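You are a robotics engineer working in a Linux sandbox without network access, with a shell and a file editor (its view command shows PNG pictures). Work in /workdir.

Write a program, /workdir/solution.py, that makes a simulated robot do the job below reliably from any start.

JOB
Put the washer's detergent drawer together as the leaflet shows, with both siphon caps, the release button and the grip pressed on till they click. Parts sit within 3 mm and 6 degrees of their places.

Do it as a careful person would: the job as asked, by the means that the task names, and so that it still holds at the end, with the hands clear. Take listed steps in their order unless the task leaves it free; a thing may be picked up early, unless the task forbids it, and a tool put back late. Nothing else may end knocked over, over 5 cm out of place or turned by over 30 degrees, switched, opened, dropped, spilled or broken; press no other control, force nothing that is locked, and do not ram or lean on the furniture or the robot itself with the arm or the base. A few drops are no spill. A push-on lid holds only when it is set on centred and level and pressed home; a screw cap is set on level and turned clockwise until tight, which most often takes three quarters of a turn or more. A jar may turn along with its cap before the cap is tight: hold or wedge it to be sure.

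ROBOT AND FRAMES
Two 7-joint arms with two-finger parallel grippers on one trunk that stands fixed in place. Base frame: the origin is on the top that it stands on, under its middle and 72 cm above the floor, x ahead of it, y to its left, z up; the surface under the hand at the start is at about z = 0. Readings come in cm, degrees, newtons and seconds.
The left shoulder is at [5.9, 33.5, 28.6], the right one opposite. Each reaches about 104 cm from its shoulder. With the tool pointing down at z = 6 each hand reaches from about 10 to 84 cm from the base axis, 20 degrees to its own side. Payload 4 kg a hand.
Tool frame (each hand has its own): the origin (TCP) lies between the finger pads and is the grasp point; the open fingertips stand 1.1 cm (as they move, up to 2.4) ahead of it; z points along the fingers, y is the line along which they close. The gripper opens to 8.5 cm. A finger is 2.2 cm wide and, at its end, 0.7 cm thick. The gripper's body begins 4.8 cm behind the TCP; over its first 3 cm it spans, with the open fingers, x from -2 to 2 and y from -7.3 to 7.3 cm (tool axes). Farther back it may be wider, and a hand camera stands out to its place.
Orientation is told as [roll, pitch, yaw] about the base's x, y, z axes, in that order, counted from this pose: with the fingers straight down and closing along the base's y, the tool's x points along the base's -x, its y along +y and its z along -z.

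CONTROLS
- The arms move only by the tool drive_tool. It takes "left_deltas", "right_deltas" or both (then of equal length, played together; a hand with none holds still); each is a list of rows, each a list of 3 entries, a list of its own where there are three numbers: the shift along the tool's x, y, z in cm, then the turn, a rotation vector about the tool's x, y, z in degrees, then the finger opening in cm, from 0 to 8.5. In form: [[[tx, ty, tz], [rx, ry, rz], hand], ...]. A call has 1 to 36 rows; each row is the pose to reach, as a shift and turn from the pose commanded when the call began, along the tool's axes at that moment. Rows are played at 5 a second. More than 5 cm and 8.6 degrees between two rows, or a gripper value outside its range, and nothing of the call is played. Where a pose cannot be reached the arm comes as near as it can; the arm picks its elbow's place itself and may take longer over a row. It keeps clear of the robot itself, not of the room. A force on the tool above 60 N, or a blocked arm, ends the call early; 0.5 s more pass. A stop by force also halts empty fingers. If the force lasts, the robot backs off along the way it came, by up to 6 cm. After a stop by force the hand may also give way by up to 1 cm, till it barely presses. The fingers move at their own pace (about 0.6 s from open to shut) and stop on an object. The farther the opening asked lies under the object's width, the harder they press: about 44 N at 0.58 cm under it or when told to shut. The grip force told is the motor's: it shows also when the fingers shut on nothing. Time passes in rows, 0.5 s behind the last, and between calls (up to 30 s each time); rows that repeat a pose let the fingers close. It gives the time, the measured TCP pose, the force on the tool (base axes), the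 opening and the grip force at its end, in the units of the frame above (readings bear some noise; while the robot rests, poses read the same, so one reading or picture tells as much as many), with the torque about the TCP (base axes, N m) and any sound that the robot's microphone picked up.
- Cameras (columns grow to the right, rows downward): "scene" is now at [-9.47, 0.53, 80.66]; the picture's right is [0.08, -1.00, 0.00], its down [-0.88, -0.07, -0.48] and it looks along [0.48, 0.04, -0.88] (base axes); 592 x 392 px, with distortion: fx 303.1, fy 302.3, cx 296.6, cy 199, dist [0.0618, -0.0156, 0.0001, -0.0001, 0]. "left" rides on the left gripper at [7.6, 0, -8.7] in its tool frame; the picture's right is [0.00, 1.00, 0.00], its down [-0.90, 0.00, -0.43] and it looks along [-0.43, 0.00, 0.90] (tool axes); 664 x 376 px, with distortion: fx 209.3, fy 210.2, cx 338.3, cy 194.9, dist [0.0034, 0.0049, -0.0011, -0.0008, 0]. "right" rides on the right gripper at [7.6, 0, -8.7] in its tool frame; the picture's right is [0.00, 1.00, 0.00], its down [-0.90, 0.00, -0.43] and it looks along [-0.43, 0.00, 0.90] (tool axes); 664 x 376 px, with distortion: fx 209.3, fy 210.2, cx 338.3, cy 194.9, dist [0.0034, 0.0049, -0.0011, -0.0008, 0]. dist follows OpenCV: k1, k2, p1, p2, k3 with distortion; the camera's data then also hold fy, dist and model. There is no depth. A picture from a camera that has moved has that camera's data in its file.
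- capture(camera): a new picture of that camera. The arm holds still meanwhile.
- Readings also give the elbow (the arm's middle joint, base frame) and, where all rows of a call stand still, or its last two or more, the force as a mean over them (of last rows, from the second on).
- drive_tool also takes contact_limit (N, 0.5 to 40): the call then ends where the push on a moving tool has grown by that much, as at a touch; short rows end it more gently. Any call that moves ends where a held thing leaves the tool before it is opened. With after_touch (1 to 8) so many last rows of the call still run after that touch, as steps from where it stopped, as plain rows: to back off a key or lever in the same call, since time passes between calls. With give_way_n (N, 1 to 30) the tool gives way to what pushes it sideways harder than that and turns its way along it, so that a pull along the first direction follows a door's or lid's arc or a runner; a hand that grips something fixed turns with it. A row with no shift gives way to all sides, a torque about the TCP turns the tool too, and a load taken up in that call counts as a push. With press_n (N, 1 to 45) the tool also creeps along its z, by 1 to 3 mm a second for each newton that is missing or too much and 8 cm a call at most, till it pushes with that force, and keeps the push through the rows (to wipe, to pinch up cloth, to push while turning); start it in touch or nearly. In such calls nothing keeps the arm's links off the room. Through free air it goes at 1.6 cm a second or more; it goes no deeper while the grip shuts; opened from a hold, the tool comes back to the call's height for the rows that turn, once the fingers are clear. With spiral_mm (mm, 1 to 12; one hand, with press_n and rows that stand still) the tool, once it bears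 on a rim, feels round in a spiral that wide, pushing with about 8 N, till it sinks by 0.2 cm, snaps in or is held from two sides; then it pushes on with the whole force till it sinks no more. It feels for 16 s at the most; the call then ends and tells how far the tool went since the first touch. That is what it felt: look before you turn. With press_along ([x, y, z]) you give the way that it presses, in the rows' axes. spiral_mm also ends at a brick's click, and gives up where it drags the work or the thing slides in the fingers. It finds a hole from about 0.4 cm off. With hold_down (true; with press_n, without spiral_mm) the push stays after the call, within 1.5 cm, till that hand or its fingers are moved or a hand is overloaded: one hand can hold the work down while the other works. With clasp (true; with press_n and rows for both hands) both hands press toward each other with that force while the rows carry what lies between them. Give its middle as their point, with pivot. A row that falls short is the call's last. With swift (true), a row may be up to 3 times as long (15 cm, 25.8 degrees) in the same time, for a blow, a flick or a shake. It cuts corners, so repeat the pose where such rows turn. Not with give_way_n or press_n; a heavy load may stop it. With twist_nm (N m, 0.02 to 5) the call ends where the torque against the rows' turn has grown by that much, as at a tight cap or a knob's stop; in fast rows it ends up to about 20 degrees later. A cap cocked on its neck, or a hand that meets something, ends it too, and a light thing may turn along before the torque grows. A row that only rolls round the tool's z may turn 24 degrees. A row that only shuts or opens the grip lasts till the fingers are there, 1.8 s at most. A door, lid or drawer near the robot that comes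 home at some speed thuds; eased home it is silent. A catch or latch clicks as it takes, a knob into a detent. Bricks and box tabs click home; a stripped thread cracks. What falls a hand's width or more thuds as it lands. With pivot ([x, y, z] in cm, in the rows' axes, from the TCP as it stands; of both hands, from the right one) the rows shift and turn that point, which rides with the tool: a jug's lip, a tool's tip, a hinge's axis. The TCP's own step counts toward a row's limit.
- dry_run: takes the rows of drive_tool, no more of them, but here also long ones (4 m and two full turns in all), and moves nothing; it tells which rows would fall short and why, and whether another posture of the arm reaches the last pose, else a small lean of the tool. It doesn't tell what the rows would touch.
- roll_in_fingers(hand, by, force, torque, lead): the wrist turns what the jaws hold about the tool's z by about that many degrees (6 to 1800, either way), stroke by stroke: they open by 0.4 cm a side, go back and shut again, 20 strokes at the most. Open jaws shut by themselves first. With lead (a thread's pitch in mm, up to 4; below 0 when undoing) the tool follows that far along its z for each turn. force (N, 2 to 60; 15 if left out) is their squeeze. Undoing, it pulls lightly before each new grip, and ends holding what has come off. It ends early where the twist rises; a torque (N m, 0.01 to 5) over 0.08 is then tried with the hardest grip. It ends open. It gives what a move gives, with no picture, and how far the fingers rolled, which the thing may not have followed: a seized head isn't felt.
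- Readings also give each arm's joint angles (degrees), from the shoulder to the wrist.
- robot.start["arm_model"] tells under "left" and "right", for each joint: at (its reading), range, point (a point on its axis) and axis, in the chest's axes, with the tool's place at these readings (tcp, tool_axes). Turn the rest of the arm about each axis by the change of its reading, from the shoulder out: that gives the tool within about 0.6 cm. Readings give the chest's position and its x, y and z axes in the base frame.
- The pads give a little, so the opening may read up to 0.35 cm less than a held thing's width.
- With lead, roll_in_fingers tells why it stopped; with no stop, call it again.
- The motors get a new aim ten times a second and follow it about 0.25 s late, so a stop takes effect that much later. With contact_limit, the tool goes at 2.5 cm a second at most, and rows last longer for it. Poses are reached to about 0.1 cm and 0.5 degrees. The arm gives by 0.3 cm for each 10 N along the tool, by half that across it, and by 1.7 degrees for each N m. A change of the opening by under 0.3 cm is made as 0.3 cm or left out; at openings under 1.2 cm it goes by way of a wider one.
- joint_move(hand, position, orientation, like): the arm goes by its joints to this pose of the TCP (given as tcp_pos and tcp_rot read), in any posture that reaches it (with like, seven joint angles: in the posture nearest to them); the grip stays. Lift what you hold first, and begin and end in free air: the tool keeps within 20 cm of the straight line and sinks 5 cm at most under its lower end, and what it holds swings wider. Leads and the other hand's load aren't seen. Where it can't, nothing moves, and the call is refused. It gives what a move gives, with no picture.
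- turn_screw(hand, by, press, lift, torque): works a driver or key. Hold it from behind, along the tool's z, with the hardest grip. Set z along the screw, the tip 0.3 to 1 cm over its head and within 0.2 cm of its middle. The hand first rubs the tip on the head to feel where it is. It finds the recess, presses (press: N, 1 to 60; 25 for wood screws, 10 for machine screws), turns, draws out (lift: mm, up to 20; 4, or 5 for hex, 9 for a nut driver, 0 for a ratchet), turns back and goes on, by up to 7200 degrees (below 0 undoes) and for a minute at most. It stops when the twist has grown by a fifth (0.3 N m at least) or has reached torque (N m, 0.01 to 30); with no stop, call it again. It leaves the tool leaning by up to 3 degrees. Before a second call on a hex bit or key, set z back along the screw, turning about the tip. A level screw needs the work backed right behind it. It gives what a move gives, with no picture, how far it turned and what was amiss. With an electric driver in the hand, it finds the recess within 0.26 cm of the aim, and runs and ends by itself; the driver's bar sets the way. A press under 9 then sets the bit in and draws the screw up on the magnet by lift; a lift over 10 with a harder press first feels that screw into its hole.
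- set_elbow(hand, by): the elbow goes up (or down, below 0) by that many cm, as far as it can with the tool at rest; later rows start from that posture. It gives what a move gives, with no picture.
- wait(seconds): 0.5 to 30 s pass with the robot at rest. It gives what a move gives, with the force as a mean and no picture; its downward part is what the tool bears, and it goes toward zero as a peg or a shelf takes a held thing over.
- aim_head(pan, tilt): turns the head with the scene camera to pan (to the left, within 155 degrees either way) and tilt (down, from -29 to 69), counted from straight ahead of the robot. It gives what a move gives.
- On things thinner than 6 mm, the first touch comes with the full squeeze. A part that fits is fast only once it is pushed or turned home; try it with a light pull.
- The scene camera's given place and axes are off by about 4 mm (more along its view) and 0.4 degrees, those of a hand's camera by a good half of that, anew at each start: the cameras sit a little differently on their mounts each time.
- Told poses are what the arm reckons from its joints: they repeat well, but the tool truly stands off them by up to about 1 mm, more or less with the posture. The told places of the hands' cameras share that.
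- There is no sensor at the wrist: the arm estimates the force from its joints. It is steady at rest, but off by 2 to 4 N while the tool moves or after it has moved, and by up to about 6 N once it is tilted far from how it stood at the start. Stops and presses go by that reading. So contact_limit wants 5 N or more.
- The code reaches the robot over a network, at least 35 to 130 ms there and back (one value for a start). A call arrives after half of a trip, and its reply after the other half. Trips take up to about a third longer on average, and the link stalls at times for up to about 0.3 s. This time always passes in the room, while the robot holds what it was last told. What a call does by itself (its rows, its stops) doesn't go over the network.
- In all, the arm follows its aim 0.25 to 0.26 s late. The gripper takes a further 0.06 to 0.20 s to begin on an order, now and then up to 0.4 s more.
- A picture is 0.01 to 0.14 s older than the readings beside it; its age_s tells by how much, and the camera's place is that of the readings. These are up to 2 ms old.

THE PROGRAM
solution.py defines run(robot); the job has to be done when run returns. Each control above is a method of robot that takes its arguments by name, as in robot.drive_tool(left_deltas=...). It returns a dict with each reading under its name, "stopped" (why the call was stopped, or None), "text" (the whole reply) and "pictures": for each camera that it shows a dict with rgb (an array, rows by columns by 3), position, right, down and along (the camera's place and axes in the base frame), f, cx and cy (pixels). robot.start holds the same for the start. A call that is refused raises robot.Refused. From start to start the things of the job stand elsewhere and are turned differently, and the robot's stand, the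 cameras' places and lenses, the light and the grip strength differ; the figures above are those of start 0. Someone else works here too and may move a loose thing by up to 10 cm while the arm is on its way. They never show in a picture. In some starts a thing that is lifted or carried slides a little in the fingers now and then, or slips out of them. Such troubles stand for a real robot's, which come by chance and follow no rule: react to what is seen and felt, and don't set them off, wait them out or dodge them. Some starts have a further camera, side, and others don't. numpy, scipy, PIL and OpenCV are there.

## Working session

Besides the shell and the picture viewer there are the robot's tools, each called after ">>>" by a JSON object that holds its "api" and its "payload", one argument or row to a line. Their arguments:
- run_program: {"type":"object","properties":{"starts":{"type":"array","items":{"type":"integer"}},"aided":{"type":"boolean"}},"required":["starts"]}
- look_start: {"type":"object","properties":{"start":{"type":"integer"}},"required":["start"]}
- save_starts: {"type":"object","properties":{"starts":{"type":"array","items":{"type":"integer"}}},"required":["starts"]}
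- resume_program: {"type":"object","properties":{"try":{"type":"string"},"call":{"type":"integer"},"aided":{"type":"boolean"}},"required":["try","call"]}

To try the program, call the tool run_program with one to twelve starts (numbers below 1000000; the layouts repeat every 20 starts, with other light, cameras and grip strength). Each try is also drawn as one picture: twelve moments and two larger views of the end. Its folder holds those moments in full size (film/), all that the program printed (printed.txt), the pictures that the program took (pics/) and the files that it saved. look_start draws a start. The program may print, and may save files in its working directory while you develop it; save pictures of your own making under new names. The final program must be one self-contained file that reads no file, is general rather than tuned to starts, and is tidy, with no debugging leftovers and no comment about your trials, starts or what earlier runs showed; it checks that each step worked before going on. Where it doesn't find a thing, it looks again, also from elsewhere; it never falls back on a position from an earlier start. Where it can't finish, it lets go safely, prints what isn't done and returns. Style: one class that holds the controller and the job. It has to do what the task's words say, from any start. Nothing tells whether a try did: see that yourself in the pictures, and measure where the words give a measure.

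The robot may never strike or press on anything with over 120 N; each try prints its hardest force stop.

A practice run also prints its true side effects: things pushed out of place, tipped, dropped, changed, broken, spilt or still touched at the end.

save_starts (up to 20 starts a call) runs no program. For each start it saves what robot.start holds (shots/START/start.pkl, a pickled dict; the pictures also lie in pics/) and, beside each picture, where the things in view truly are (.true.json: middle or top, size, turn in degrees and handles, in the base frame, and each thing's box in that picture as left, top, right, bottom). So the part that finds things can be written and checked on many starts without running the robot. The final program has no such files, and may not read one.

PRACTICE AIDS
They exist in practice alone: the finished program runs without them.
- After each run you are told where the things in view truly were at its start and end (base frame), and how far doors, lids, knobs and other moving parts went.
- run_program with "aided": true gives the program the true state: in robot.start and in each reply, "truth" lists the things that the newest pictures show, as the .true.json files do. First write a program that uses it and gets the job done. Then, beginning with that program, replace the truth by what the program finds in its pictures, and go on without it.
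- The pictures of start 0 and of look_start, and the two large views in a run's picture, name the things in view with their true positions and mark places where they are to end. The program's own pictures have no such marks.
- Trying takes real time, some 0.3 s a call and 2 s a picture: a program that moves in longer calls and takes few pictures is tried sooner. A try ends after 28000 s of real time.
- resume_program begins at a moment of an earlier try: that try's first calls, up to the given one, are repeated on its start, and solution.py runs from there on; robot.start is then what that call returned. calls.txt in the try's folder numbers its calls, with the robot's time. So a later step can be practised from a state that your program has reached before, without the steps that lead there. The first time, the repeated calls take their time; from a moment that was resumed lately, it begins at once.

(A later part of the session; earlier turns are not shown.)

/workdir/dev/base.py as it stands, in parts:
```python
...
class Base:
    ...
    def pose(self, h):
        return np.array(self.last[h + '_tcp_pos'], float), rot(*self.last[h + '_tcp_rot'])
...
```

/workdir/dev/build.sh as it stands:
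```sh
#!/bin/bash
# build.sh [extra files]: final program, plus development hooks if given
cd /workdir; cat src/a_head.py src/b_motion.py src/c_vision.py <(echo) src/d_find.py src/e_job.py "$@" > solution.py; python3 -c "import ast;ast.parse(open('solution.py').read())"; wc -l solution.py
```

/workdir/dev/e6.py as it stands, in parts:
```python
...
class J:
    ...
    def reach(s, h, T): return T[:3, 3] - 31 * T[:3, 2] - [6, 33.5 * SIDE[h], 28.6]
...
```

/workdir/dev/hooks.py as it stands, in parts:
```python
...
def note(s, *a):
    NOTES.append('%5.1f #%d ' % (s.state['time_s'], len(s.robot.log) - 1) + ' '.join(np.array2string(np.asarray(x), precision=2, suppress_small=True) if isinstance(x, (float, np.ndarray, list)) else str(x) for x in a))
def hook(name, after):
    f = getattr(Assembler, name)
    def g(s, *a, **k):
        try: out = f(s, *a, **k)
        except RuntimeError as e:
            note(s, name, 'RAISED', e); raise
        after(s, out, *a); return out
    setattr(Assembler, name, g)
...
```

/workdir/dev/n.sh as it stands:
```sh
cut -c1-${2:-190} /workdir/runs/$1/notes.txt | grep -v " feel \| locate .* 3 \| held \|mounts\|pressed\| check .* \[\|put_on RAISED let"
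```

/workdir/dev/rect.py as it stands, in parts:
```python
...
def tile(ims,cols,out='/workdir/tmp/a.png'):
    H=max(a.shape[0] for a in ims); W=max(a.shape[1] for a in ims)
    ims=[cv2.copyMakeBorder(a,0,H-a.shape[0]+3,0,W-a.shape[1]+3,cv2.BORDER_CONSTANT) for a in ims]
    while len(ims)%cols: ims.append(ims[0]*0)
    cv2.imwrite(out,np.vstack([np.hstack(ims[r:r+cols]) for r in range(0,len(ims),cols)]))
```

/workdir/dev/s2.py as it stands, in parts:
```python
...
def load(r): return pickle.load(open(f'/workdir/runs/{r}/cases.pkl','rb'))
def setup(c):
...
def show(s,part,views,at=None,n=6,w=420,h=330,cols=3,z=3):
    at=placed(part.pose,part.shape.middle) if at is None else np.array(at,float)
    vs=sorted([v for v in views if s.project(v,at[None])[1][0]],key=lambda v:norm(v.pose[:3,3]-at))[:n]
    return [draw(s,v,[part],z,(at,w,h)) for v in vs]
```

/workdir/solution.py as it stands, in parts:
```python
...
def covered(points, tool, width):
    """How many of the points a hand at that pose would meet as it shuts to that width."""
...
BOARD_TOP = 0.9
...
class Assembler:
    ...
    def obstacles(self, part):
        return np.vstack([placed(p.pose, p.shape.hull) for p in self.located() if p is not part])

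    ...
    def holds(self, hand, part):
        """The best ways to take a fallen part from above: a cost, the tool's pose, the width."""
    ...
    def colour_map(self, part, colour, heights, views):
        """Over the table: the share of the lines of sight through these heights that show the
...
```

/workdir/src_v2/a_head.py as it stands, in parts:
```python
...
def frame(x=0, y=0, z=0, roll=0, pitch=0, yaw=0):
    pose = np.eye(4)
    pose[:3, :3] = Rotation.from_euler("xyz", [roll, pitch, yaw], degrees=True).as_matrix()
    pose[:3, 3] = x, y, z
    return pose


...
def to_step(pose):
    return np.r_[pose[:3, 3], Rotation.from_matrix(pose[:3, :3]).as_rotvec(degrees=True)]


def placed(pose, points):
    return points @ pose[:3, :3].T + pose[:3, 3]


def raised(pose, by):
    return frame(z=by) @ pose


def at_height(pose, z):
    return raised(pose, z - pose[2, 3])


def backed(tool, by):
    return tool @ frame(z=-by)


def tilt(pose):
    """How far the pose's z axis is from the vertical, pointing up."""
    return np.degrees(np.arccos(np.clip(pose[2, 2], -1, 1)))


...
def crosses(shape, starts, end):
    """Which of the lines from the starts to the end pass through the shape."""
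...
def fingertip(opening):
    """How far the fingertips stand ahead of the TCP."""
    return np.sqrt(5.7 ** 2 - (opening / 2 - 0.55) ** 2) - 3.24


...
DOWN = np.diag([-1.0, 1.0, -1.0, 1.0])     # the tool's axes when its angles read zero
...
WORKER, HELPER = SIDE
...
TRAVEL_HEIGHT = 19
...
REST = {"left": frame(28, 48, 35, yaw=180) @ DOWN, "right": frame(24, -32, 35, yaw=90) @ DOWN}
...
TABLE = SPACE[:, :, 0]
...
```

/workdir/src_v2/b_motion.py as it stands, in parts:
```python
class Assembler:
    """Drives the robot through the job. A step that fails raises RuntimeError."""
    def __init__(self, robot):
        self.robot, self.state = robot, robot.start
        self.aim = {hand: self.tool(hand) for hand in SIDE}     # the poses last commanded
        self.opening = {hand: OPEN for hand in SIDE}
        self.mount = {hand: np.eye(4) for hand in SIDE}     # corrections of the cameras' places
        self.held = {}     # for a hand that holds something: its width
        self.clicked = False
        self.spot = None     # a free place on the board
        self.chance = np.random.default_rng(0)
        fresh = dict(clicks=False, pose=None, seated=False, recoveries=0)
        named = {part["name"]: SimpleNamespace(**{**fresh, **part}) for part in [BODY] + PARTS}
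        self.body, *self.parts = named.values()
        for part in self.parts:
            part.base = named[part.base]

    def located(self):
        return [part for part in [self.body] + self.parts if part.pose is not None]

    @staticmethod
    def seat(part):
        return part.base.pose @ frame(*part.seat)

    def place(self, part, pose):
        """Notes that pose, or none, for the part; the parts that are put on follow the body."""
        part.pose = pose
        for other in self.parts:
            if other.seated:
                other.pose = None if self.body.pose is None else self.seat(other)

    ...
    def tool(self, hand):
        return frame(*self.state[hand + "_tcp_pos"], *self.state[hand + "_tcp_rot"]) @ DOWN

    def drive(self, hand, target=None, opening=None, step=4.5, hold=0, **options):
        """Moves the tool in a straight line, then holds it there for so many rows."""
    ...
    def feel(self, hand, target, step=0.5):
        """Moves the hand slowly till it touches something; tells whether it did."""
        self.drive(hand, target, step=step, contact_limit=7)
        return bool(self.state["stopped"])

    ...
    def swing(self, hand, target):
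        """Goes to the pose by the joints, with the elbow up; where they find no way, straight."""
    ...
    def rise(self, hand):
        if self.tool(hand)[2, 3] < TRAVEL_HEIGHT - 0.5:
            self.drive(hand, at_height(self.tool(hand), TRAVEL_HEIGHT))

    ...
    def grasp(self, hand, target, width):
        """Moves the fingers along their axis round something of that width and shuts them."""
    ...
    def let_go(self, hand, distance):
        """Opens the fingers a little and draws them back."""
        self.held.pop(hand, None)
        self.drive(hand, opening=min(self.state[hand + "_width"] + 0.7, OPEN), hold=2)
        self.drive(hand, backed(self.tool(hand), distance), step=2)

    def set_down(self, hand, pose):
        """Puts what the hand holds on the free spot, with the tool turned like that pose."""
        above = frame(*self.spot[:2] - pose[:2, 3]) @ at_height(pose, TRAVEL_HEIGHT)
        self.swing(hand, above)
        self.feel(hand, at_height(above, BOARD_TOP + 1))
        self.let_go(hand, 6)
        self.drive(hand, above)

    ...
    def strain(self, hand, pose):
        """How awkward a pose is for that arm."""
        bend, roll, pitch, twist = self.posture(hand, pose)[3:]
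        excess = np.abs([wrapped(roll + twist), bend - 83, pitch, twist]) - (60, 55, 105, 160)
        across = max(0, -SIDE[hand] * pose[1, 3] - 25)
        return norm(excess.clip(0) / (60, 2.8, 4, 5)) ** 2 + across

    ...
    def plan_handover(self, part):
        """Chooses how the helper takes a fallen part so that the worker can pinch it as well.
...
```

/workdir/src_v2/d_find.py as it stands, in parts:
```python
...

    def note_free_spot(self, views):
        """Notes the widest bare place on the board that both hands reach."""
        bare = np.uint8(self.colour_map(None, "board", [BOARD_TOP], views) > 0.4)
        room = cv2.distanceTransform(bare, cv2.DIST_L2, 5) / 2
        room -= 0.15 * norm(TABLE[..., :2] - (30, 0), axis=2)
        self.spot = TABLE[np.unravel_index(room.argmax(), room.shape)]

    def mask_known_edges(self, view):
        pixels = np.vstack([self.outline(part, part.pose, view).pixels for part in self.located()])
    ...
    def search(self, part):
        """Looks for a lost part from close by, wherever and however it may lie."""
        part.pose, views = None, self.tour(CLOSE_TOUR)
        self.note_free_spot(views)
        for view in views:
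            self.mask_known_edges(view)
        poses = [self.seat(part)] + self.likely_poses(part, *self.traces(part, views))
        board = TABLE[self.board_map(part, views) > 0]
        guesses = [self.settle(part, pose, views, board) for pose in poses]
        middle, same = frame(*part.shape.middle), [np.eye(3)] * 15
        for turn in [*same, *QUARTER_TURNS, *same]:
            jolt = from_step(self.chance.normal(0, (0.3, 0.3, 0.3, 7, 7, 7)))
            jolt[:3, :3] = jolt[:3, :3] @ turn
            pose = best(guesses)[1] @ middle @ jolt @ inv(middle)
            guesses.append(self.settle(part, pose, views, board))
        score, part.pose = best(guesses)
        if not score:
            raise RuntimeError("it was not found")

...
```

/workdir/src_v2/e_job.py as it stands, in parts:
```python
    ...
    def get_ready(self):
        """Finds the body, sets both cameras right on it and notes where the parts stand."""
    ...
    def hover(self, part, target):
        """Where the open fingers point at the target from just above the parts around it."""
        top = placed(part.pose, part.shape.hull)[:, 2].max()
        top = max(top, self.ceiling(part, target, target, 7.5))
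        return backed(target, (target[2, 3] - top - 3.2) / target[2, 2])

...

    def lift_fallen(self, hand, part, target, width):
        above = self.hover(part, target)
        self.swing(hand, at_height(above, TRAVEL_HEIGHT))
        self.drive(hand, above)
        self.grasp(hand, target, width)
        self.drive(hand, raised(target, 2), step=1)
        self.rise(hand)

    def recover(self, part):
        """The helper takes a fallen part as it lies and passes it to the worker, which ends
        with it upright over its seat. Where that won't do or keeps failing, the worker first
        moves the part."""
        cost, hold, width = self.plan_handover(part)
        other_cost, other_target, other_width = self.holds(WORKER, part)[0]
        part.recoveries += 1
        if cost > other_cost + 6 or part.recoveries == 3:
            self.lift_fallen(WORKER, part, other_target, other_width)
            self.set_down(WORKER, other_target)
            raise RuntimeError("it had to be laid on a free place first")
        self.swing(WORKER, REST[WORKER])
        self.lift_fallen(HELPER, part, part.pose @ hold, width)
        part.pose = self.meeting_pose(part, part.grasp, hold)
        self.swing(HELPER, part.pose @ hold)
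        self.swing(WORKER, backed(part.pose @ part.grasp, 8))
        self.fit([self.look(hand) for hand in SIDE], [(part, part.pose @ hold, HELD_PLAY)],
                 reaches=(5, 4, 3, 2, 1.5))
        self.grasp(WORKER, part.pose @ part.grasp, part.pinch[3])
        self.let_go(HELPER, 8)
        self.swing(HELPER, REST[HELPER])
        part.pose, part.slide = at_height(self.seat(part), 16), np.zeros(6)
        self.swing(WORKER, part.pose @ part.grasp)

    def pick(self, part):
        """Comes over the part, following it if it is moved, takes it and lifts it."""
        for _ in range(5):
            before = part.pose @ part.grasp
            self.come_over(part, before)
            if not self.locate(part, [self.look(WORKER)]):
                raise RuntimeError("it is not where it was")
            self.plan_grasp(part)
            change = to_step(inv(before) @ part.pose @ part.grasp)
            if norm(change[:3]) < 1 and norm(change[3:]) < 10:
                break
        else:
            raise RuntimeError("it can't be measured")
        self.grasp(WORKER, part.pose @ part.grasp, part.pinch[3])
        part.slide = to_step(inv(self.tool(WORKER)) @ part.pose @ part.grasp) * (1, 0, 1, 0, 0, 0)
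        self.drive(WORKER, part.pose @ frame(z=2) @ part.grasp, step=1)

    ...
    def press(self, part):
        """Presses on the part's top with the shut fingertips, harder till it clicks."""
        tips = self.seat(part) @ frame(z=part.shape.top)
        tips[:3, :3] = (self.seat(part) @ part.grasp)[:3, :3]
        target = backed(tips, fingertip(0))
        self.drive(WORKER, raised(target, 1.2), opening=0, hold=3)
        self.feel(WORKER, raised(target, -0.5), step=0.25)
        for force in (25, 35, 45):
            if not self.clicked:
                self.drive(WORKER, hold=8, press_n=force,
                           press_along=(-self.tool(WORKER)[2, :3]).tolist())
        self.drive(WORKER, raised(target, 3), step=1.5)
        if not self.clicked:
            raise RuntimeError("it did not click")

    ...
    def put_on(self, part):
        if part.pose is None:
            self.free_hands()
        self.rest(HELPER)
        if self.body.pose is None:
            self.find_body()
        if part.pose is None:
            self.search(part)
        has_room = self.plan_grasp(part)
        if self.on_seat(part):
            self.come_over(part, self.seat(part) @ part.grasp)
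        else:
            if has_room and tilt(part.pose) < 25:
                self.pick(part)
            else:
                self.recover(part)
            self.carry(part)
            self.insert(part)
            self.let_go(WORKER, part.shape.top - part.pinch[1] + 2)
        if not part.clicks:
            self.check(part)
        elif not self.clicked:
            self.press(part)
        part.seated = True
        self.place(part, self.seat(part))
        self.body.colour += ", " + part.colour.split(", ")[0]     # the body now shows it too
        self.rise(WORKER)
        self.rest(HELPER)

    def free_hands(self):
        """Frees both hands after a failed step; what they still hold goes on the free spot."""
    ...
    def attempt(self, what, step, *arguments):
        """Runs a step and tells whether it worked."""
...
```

```bash
cd /workdir && cp solution.py tmp/solution_v2_12of13.py && cat > tmp/b1.py <<'E'
exec(open('/workdir/dev/s2.py').read())
ims=[]
for r,k in (('029_start107',3),('029_start107',4),('034_start109',3)):
    c=load(r)[k]; s,p,v=setup(c)
    m=s.colour_map(None,'board',[BOARD_TOP],v)
    p.pose=c['found']; o=s.holds('left',p)[0]; print(r,k,'worker cost %.1f hits %d'%(o[0],covered(s.obstacles(p),o[1],o[2])))
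    im=cv2.resize(np.uint8(m[10:80,110:170]*255)[::-1,::-1],(360,420),interpolation=cv2.INTER_NEAREST); ims.append(cv2.cvtColor(im,cv2.COLOR_GRAY2BGR))
    if k==4: pics=show(s,p,v,n=3,w=360,h=300,z=2)
cv2.imwrite('tmp/b.png',np.hstack(ims)); tile(pics,3)
a=cv2.imread('tmp/a.png'); cv2.imwrite('tmp/a.png',np.vstack([cv2.resize(a,(1080,int(a.shape[0]*1080/a.shape[1]))),np.hstack(ims)]))
E
python3 tmp/b1.py
```

```text
029_start107 3 worker cost 5.2 hits 38
029_start107 4 worker cost 1.0 hits 0
034_start109 3 worker cost 2.6 hits 9
```

View /workdir/tmp/a.png

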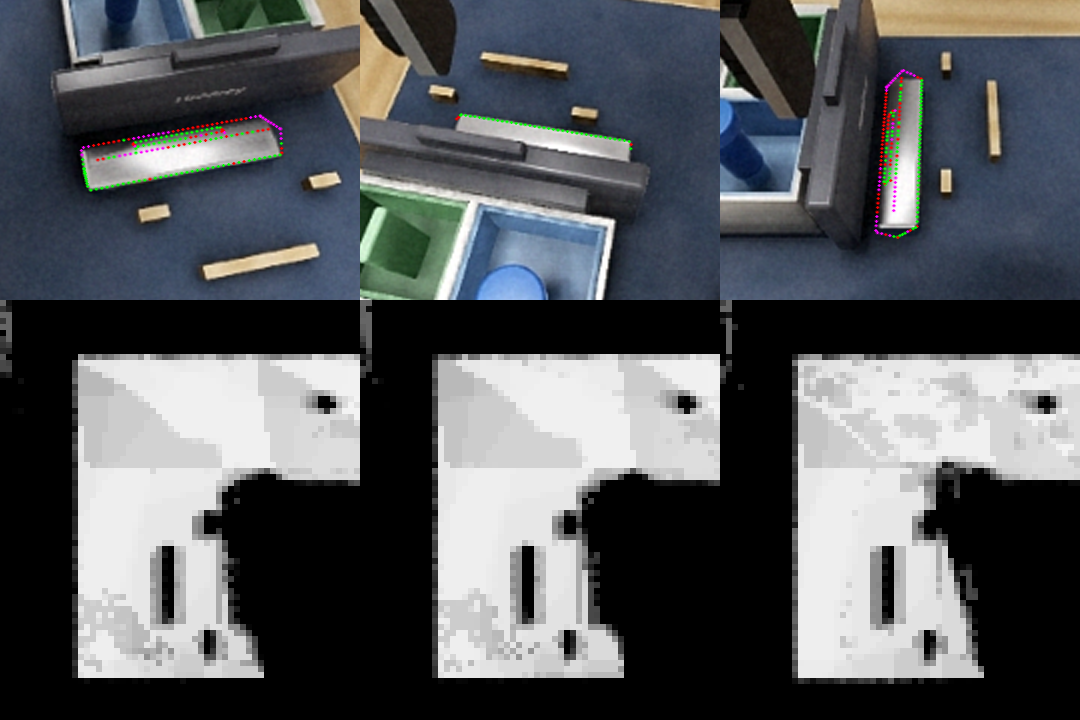

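```bash
cd /workdir && python3 - <<'E'
def sub(f,a,b,n=1):
    s=open(f).read(); assert s.count(a)==n,(f,a,s.count(a)); open(f,'w').write(s.replace(a,b))
F='src/e_job.py'
s=open(F).read()
a=s.index('    def lift_fallen(self'); b=s.index('        self.swing(WORKER, REST[WORKER])\n        self.lift_fallen(HELPER')
s=s[:a]+'''    def swing_over(self, hand, part, target):
        above = self.hover(part, target)
        self.swing(hand, at_height(above, TRAVEL_HEIGHT))
        self.drive(hand, above)

    def lift_fallen(self, hand, part, target, width):
        self.swing_over(hand, part, target)
        self.grasp(hand, target, width)
        self.drive(hand, raised(target, 2), step=1)
        self.rise(hand)

    def drag_out(self, part):
        """Slides a hemmed-in part into the open with the shut fingertips on its top."""
        target, way = self.plan_drag(part)
        self.swing_over(WORKER, part, target)
        self.drive(WORKER, opening=0, hold=3)
        self.feel(WORKER, target)
        self.bear_down(8, frame(*way) @ self.tool(WORKER), step=0.5)
        self.let_go(WORKER, 3)

    def hand_over(self, part, hold, width):
        """The helper takes a fallen part as it lies and passes it to the worker, which ends
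        with it upright over its seat."""
'''+s[b:]
open(F,'w').write(s)
sub(F,'''    def pick(self, part):
''','''    def recover(self, part):
        """Takes up a part that can't be picked. Where a handover won't do or keeps failing,
        the worker first moves the part."""
        cost, hold, width = self.plan_handover(part)
        own_cost, own_target, own_width = self.holds(WORKER, part)[0]
        offset = placed(inv(self.body.pose) @ part.pose, part.shape.middle)
        beside_body = (abs(offset) > self.body.shape.half)[:2].any()
        if beside_body and (min(cost, own_cost) > 4 or part.tries > 3):
            self.drag_out(part)
        elif cost > own_cost + 6 or part.tries % 3 == 0:
            self.lift_fallen(WORKER, part, own_target, own_width)
            self.set_down(WORKER, own_target)
        else:
            return self.hand_over(part, hold, width)
        part.tries = 0
        raise RuntimeError("it had to be moved into the open first")

    def pick(self, part):
''')
sub(F,'''            if has_room and tilt(part.pose) < 25:
                self.pick(part)
            else:
                self.recover(part)
''','''            part.tries += 1     # counts the tries to get hold of it where it is
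            if has_room and tilt(part.pose) < 25 and part.tries < 3:
                self.pick(part)
            else:
                self.recover(part)
            part.tries = 0
''')
sub(F,'''                self.drive(WORKER, hold=8, press_n=force,
                           press_along=(-self.tool(WORKER)[2, :3]).tolist())
''','''                self.bear_down(force, hold=8)
''')
F='src/b_motion.py'
sub(F,'recoveries=0','tries=0')
sub(F,'''        self.spot = None     # a free place on the board
''','''        self.spot = None     # a free place on the board
        self.clutter = None     # the points of the table that are not bare board
''')
sub(F,'''    @staticmethod
    def posture(''','''    def bear_down(self, force, target=None, **options):
        """Moves or holds the worker while it presses down with that force."""
        down = -self.tool(WORKER)[2, :3]
        self.drive(WORKER, target, press_n=force, press_along=down.tolist(), **options)

    @staticmethod
    def posture(''')
sub(F,'''    @staticmethod
    def meeting_pose(''','''    def plan_drag(self, part):
        """The tool's pose with the shut fingertips at the part's middle, and the part's freest
        way over the board."""
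        middle, obstacles = placed(part.pose, part.shape.middle), self.obstacles(part)
        tools = [backed(frame(*middle, 0, lean, yaw) @ DOWN, fingertip(0))
                 for lean, yaw in product((0, -15, 15), range(0, 360, 15))]
        costs = [0.1 * covered(obstacles, tool, 0) + self.strain(WORKER, tool) for tool in tools]
        ways = np.array([9 * frame(yaw=yaw)[:3, 0] for yaw in range(0, 360, 5)])
        clutter = placed(inv(part.pose), self.clutter + (0, 0, middle[2]))
        met = [crosses(part.shape, clutter, clutter - w).sum() for w in ways @ part.pose[:3, :3]]
        return tools[np.argmin(costs)], ways[np.argmin(met)]

    @staticmethod
    def meeting_pose(''')
F='src/d_find.py'
sub(F,'''    def note_free_spot(self, views):
        """Notes the widest bare place on the board that both hands reach."""
''','''    def note_free_board(self, views):
        """Notes where the board is bare, and the widest such place that both hands reach."""
''')
sub(F,'''        self.spot = TABLE[np.unravel_index(room.argmax(), room.shape)]
''','''        self.spot = TABLE[np.unravel_index(room.argmax(), room.shape)]
        self.clutter = TABLE[bare == 0]
''')
sub(F,'self.note_free_spot(','self.note_free_board(')
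sub('src/e_job.py','self.note_free_spot(','self.note_free_board(')
E
cat > tmp/b2.py <<'E'
exec(open('/workdir/dev/s2.py').read())
for r,k in (('029_start107',3),('029_start107',4),('034_start109',3),('034_start104',1)):
    c=load(r)[k]; s,p,v=setup(c); s.note_free_board(v); p.pose=c['found']
    t,w=s.plan_drag(p); print(p.name,t[:3,3],to_step(t@DOWN)[3:],'z',t[:3,2],'hits',covered(s.obstacles(p),t,0),'strain %.1f %.1f'%(s.strain('left',t),s.strain('left',at_height(t,19))),s.posture('left',t).round(),'way',w)
E
python3 tmp/b2.py; awk 'length>100{print FILENAME":"FNR": "$0}' src/*.py; grep -n joint runs/036_start72/calls.txt | head -5
```

```text
grip [29.26 29.35  4.2 ] [ -15.69   -9.06 -119.2 ] z [-0.13 -0.22 -0.97] hits 8 strain 0.0 0.0 [ -7.  30.   0. 138. -31.  24. -23.] way [9. 0. 0.]
grip [29.25 28.97  4.38] [ -15.69   -9.06 -119.2 ] z [-0.13 -0.22 -0.97] hits 15 strain 0.0 0.0 [ -6.  30.   0. 138. -31.  24. -24.] way [9. 0. 0.]
grip [30.74 29.33  4.56] [ -13.73  -10.54 -104.32] z [-0.07 -0.25 -0.97] hits 3 strain 0.1 0.0 [ -9.  29.   0. 139. -38.  22. -29.] way [8.86 1.56 0.  ]
outlet grid [24.65 -1.71  3.28] [ 0.  0. 75.] z [ 0.  0. -1.] hits 0 strain 0.0 0.0 [ 62.  37.   0. 116.  -0.  27.  43.] way [-3.08 -8.46  0.  ]
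1:1 12.4 s joint_move
2:2 18.0 s joint_move
280:280 404.8 s joint_move
283:283 408.7 s joint_move
309:309 471.8 s joint_move
```

```bash
cd /workdir && sed -n 272,281p runs/036_start72/calls.txt | tr '\n' '|'; cat > tmp/t_grip.py <<'E'
def assemble(s):
    s.free_hands()
    for p in s.parts[:-1]: p.seated = True; s.body.colour += ', ' + p.colour.split(', ')[0]
    loc = s.locate; s.locate = lambda p, v: p.seated or loc(p, v)
    s.get_ready(); s.place(s.body, s.body.pose)
    part = s.parts[-1]; part.pose = None
    for k in range(7):
        if s.attempt(part.name, s.put_on, part): break
        part.pose = None
Assembler.assemble = assemble
hook('plan_drag', lambda s, o, p: note(s, 'drag', o[0][:3, 3], o[0][:3, 2], o[1]))
hook('holds', lambda s, o, h, p: note(s, 'holds', h, o[0][0], o[0][2]))
E
dev/build.sh dev/hooks.py tmp/t_grip.py
```

```text
272 392.5 s drive_tool|273 394.2 s drive_tool|274 395.2 s drive_tool|275 396.5 s drive_tool|276 398.1 s drive_tool|277 399.4 s drive_tool|278 400.4 s drive_tool|279 401.2 s drive_tool|280 404.8 s joint_move|281 406.7 s drive_tool|1332 solution.py
```

>>> {"api": "resume_program", "payload": {
  "try": "036_start72",
  "call": 283
}}

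```text
start 72: the program ran to its end; ended at 798 s after 199 calls; force stops 0; side effects: none; picture: runs/037_start72/film.png
truly, at the start (base frame, cm): softener insert middle [40.7, 30.5, 3.7], turned -90.0 degrees; bleach insert middle [40.7, 13.0, 3.7], turned -90.0 degrees; prewash insert middle [40.7, -16.5, 4.0], turned -90.0 degrees; liquid gate middle [30.5, -14.0, 4.2], turned -90.0 degrees; outlet grid middle [30.5, -20.0, 4.2], turned -90.0 degrees; dispenser front middle [26.3, 33.0, 4.7], turned -90.0 degrees; blue siphon cap middle [41.0, 21.5, 3.3], turned -90.0 degrees; yellow siphon cap middle [41.0, 4.8, 3.3], turned -90.0 degrees; release button middle [21.5, -17.0, 2.5], turned -90.0 degrees; dispenser grip middle [36.5, 40.0, 1.8], turned -90.0 degrees; dispenser body middle [27.0, 14.0, 3.4], turned -90.0 degrees; detergent drawer leaflet middle [58.0, 9.0, 13.3], turned -92.0 degrees; blue work board middle [31.5, 10.0, 1.1], turned -90.0 degrees; blue sun tee middle [52.6, -38.2, 3.5], its own corners (two of the hem, then the upper outer ends) [[43.5, -35.9, 0.5], [61.7, -34.0, 0.6], [57.6, -37.5, 0.5], [48.8, -39.4, 0.5]], the middle of its top edge [59.1, -41.2, 1.5], 19% lying open; laundry tray middle [52.5, -37.0, 2.5], turned 180.0 degrees; folded orange tee middle [53.5, 56.5, 4.0], turned -89.0 degrees
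truly, at the end (base frame, cm): softener insert middle [30.5, 19.9, 4.1], turned -90.0 degrees; bleach insert middle [30.5, 12.0, 4.1], turned -90.0 degrees; prewash insert middle [23.7, 21.6, 4.4], turned -90.0 degrees; liquid gate middle [23.6, 13.0, 4.6], turned -90.0 degrees; outlet grid middle [23.6, 6.0, 4.6], turned -90.0 degrees; dispenser front middle [27.1, 25.8, 4.9], turned -90.0 degrees; blue siphon cap middle [30.5, 19.9, 5.7], turned -91.0 degrees; yellow siphon cap middle [30.5, 12.0, 5.7], turned -89.0 degrees; release button middle [30.5, 5.5, 5.5], turned -100.0 degrees; dispenser grip middle [27.1, 26.4, 8.5], turned -90.0 degrees; dispenser body middle [27.0, 14.0, 3.4], turned -90.0 degrees; blue work board middle [31.5, 10.0, 1.1], turned -90.0 degrees; detergent drawer leaflet middle [58.0, 9.0, 13.3], turned -92.0 degrees; folded orange tee middle [53.5, 56.5, 4.0], turned -89.0 degrees; blue sun tee middle [52.6, -38.2, 3.5], its own corners (two of the hem, then the upper outer ends) [[43.5, -35.9, 0.5], [61.7, -34.0, 0.6], [57.6, -37.5, 0.5], [48.8, -39.4, 0.5]], the middle of its top edge [59.1, -41.2, 1.5], 19% lying open; folded yellow tee middle [54.5, 56.9, 1.9], turned -91.0 degrees
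Trouble with the grip: the fingers met something on their way.
Trouble with the grip: it had to be moved into the open first.
Trouble with the grip: it had to be moved into the open first.
The drawer is put together.
cpu 117 pecks {}
```

```bash
cd /workdir && dev/build.sh && wc -l solution.py && python3 -c "import ast;ast.parse(open('solution.py').read())" && bash dev/n.sh 037_start72 | tail -40; ls; ls src; grep -n "open(\|imwrite\|\.save" solution.py | head
```

```text
1259 solution.py
1259 solution.py
485.1 #55 search grip 0.71 130.75 middle [27.27 29.06  1.78] up [ 0.   -0.83  0.55] x [1.   0.01 0.  ] spot [36.5 -5.5]
485.1 #55 holds right 34.67 2.2
485.1 #55 handover cost 66.24 width 2.2 hold [-6.07 -0.02  3.81] [ 0.35  0.   -0.94] [0. 1. 0.] pinch [-0.26  0.   -0.97] [-0. -1. -0.]
485.1 #55 holds left 1.22 1.5
527.2 #60 recover RAISED the fingers met something on their way
527.2 #60 put_on RAISED the fingers met something on their way
561.4 #92 search grip 0.55 120.87 middle [27.31 29.28  1.46] up [-0.    0.99 -0.14] x [-1.   -0.   -0.01] spot [37.  -5.5]
561.4 #92 holds right 10.99 1.5
561.4 #92 handover cost 11.32 width 1.5 hold [-4.69 -2.37  0.86] [ 0.33  0.94 -0.  ] [ 0. -0. -1.] pinch [-0.26  0.   -0.97] [-0. -1. -0.]
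561.4 #92 holds left 4.99 1.5
561.4 #92 drag [27.75 29.72  3.81] [-0.18 -0.18 -0.97] [8.97 0.78 0.  ]
609.4 #99 recover RAISED it had to be moved into the open first
609.4 #99 put_on RAISED it had to be moved into the open first
647.9 #131 search grip 0.59 145.41 middle [27.86 29.47  1.36] up [-0.   -0.99  0.13] x [ 1.   -0.    0.01] spot [36.5 -5.5]
647.9 #131 holds right 11.48 1.5
647.9 #131 handover cost 12.25 width 1.5 hold [ 5.58 -2.36  0.84] [-0.33  0.94  0.  ] [0. 0. 1.] pinch [-0.26  0.   -0.97] [-0. -1. -0.]
647.9 #131 holds left 4.83 1.5
647.9 #131 drag [28.17 30.01  3.71] [-0.13 -0.22 -0.97] [9. 0. 0.]
695.5 #138 recover RAISED it had to be moved into the open first
695.5 #138 put_on RAISED it had to be moved into the open first
733.7 #170 search grip 0.65 204.41 middle [37.17 28.84  1.56] up [0.01 0.06 1.  ] x [ 1.   -0.02 -0.01] spot [37.  -5.5]
763.1 #174 locate grip 1 0.78 [36.86 28.75  0.75 -3.42  0.49 -1.49]
798.4 #199 == done grip
cases.pkl
dev
pics
runs
shots
solution.py
src
src_v1
src_v2
start0
tmp
a_head.py
b_motion.py
c_vision.py
d_find.py
e_job.py
```

```bash
cd /workdir && diff <(cat tmp/solution_v2_12of13.py) solution.py
```

```text
297a298
>         self.clutter = None     # the points of the table that are not bare board
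299c300
<         fresh = dict(clicks=False, pose=None, seated=False, recoveries=0)
---
>         fresh = dict(clicks=False, pose=None, seated=False, tries=0)
353a355,359
>     def bear_down(self, force, target=None, **options):
>         """Moves or holds the worker while it presses down with that force."""
>         down = -self.tool(WORKER)[2, :3]
>         self.drive(WORKER, target, press_n=force, press_along=down.tolist(), **options)
> 
524a531,542
>     def plan_drag(self, part):
>         """The tool's pose with the shut fingertips at the part's middle, and the part's freest
>         way over the board."""
>         middle, obstacles = placed(part.pose, part.shape.middle), self.obstacles(part)
>         tools = [backed(frame(*middle, 0, lean, yaw) @ DOWN, fingertip(0))
>                  for lean, yaw in product((0, -15, 15), range(0, 360, 15))]
>         costs = [0.1 * covered(obstacles, tool, 0) + self.strain(WORKER, tool) for tool in tools]
>         ways = np.array([9 * frame(yaw=yaw)[:3, 0] for yaw in range(0, 360, 5)])
>         clutter = placed(inv(part.pose), self.clutter + (0, 0, middle[2]))
>         met = [crosses(part.shape, clutter, clutter - w).sum() for w in ways @ part.pose[:3, :3]]
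>         return tools[np.argmin(costs)], ways[np.argmin(met)]
> 
870,871c888,889
<     def note_free_spot(self, views):
<         """Notes the widest bare place on the board that both hands reach."""
---
>     def note_free_board(self, views):
>         """Notes where the board is bare, and the widest such place that both hands reach."""
875a894
>         self.clutter = TABLE[bare == 0]
971c990
<         self.note_free_spot(views)
---
>         self.note_free_board(views)
1034c1053
<         self.note_free_spot(survey)
---
>         self.note_free_board(survey)
1048c1067
<     def lift_fallen(self, hand, part, target, width):
---
>     def swing_over(self, hand, part, target):
1051a1071,1073
> 
>     def lift_fallen(self, hand, part, target, width):
>         self.swing_over(hand, part, target)
1056c1078,1087
<     def recover(self, part):
---
>     def drag_out(self, part):
>         """Slides a hemmed-in part into the open with the shut fingertips on its top."""
>         target, way = self.plan_drag(part)
>         self.swing_over(WORKER, part, target)
>         self.drive(WORKER, opening=0, hold=3)
>         self.feel(WORKER, target)
>         self.bear_down(8, frame(*way) @ self.tool(WORKER), step=0.5)
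>         self.let_go(WORKER, 3)
> 
>     def hand_over(self, part, hold, width):
1058,1066c1089
<         with it upright over its seat. Where that won't do or keeps failing, the worker first
<         moves the part."""
<         cost, hold, width = self.plan_handover(part)
<         other_cost, other_target, other_width = self.holds(WORKER, part)[0]
<         part.recoveries += 1
<         if cost > other_cost + 6 or part.recoveries == 3:
<             self.lift_fallen(WORKER, part, other_target, other_width)
<             self.set_down(WORKER, other_target)
<             raise RuntimeError("it had to be laid on a free place first")
---
>         with it upright over its seat."""
1079a1103,1119
>     def recover(self, part):
>         """Takes up a part that can't be picked. Where a handover won't do or keeps failing,
>         the worker first moves the part."""
>         cost, hold, width = self.plan_handover(part)
>         own_cost, own_target, own_width = self.holds(WORKER, part)[0]
>         offset = placed(inv(self.body.pose) @ part.pose, part.shape.middle)
>         beside_body = (abs(offset) > self.body.shape.half)[:2].any()
>         if beside_body and (min(cost, own_cost) > 4 or part.tries > 3):
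>             self.drag_out(part)
>         elif cost > own_cost + 6 or part.tries % 3 == 0:
>             self.lift_fallen(WORKER, part, own_target, own_width)
>             self.set_down(WORKER, own_target)
>         else:
>             return self.hand_over(part, hold, width)
>         part.tries = 0
>         raise RuntimeError("it had to be moved into the open first")
> 
1131,1132c1171
<                 self.drive(WORKER, hold=8, press_n=force,
<                            press_along=(-self.tool(WORKER)[2, :3]).tolist())
---
>                 self.bear_down(force, hold=8)
1161c1200,1201
<             if has_room and tilt(part.pose) < 25:
---
>             part.tries += 1     # counts the tries to get hold of it where it is
>             if has_room and tilt(part.pose) < 25 and part.tries < 3:
1164a1205
>             part.tries = 0
```

>>> {"api": "run_program", "payload": {
  "starts": [83]
}}

```text
start 83: the program ran to its end; ended at 490 s after 331 calls; force stops 0; side effects: none; picture: runs/038_start83/film.png
truly, at the start (base frame, cm): softener insert middle [40.7, 30.5, 3.7], turned -90.0 degrees; bleach insert middle [40.7, 13.0, 3.7], turned -90.0 degrees; prewash insert middle [40.7, -16.5, 4.0], turned -90.0 degrees; liquid gate middle [30.5, -14.0, 4.2], turned -90.0 degrees; outlet grid middle [30.5, -20.0, 4.2], turned -90.0 degrees; dispenser front middle [26.3, 33.0, 4.7], turned -90.0 degrees; blue siphon cap middle [41.0, 21.5, 3.3], turned -90.0 degrees; yellow siphon cap middle [41.0, 4.8, 3.3], turned -90.0 degrees; release button middle [21.5, -17.0, 2.5], turned -90.0 degrees; dispenser grip middle [36.5, 40.0, 1.8], turned -90.0 degrees; detergent drawer leaflet middle [57.6, 17.1, 13.3], turned -91.0 degrees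; dispenser body middle [27.0, 14.0, 3.4], turned -90.0 degrees; blue work board middle [31.5, 10.0, 1.1], turned -90.0 degrees; blue sun tee middle [52.6, -38.2, 3.5], its own corners (two of the hem, then the upper outer ends) [[43.5, -35.9, 0.5], [61.7, -34.0, 0.6], [57.6, -37.5, 0.5], [48.8, -39.4, 0.5]], the middle of its top edge [59.1, -41.2, 1.5], 19% lying open; laundry tray middle [52.5, -37.0, 2.5], turned 180.0 degrees; folded orange tee middle [53.5, 56.5, 4.0], turned -89.0 degrees
truly, at the end (base frame, cm): softener insert middle [30.5, 19.9, 4.1], turned -90.0 degrees; bleach insert middle [30.5, 12.0, 4.1], turned -90.0 degrees; prewash insert middle [23.7, 21.6, 4.4], turned -90.0 degrees; liquid gate middle [23.6, 13.1, 4.6], turned -90.0 degrees; outlet grid middle [23.6, 6.1, 4.6], turned -90.0 degrees; dispenser front middle [27.1, 25.8, 4.9], turned -90.0 degrees; blue siphon cap middle [30.5, 19.9, 5.7], turned -90.0 degrees; yellow siphon cap middle [30.5, 12.0, 5.7], turned -89.0 degrees; release button middle [30.4, 5.5, 5.5], turned -90.0 degrees; dispenser grip middle [27.1, 26.3, 8.6], turned -91.0 degrees; dispenser body middle [27.0, 14.1, 3.4], turned -90.0 degrees; blue work board middle [31.5, 10.0, 1.1], turned -90.0 degrees; detergent drawer leaflet middle [57.6, 17.1, 13.3], turned -91.0 degrees; folded orange tee middle [53.5, 56.5, 4.0], turned -89.0 degrees; blue sun tee middle [52.6, -38.2, 3.5], its own corners (two of the hem, then the upper outer ends) [[43.5, -35.9, 0.5], [61.7, -34.0, 0.6], [57.6, -37.5, 0.5], [48.8, -39.4, 0.5]], the middle of its top edge [59.1, -41.2, 1.5], 19% lying open; folded yellow tee middle [54.5, 56.9, 1.9], turned -91.0 degrees
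The drawer is put together.
```

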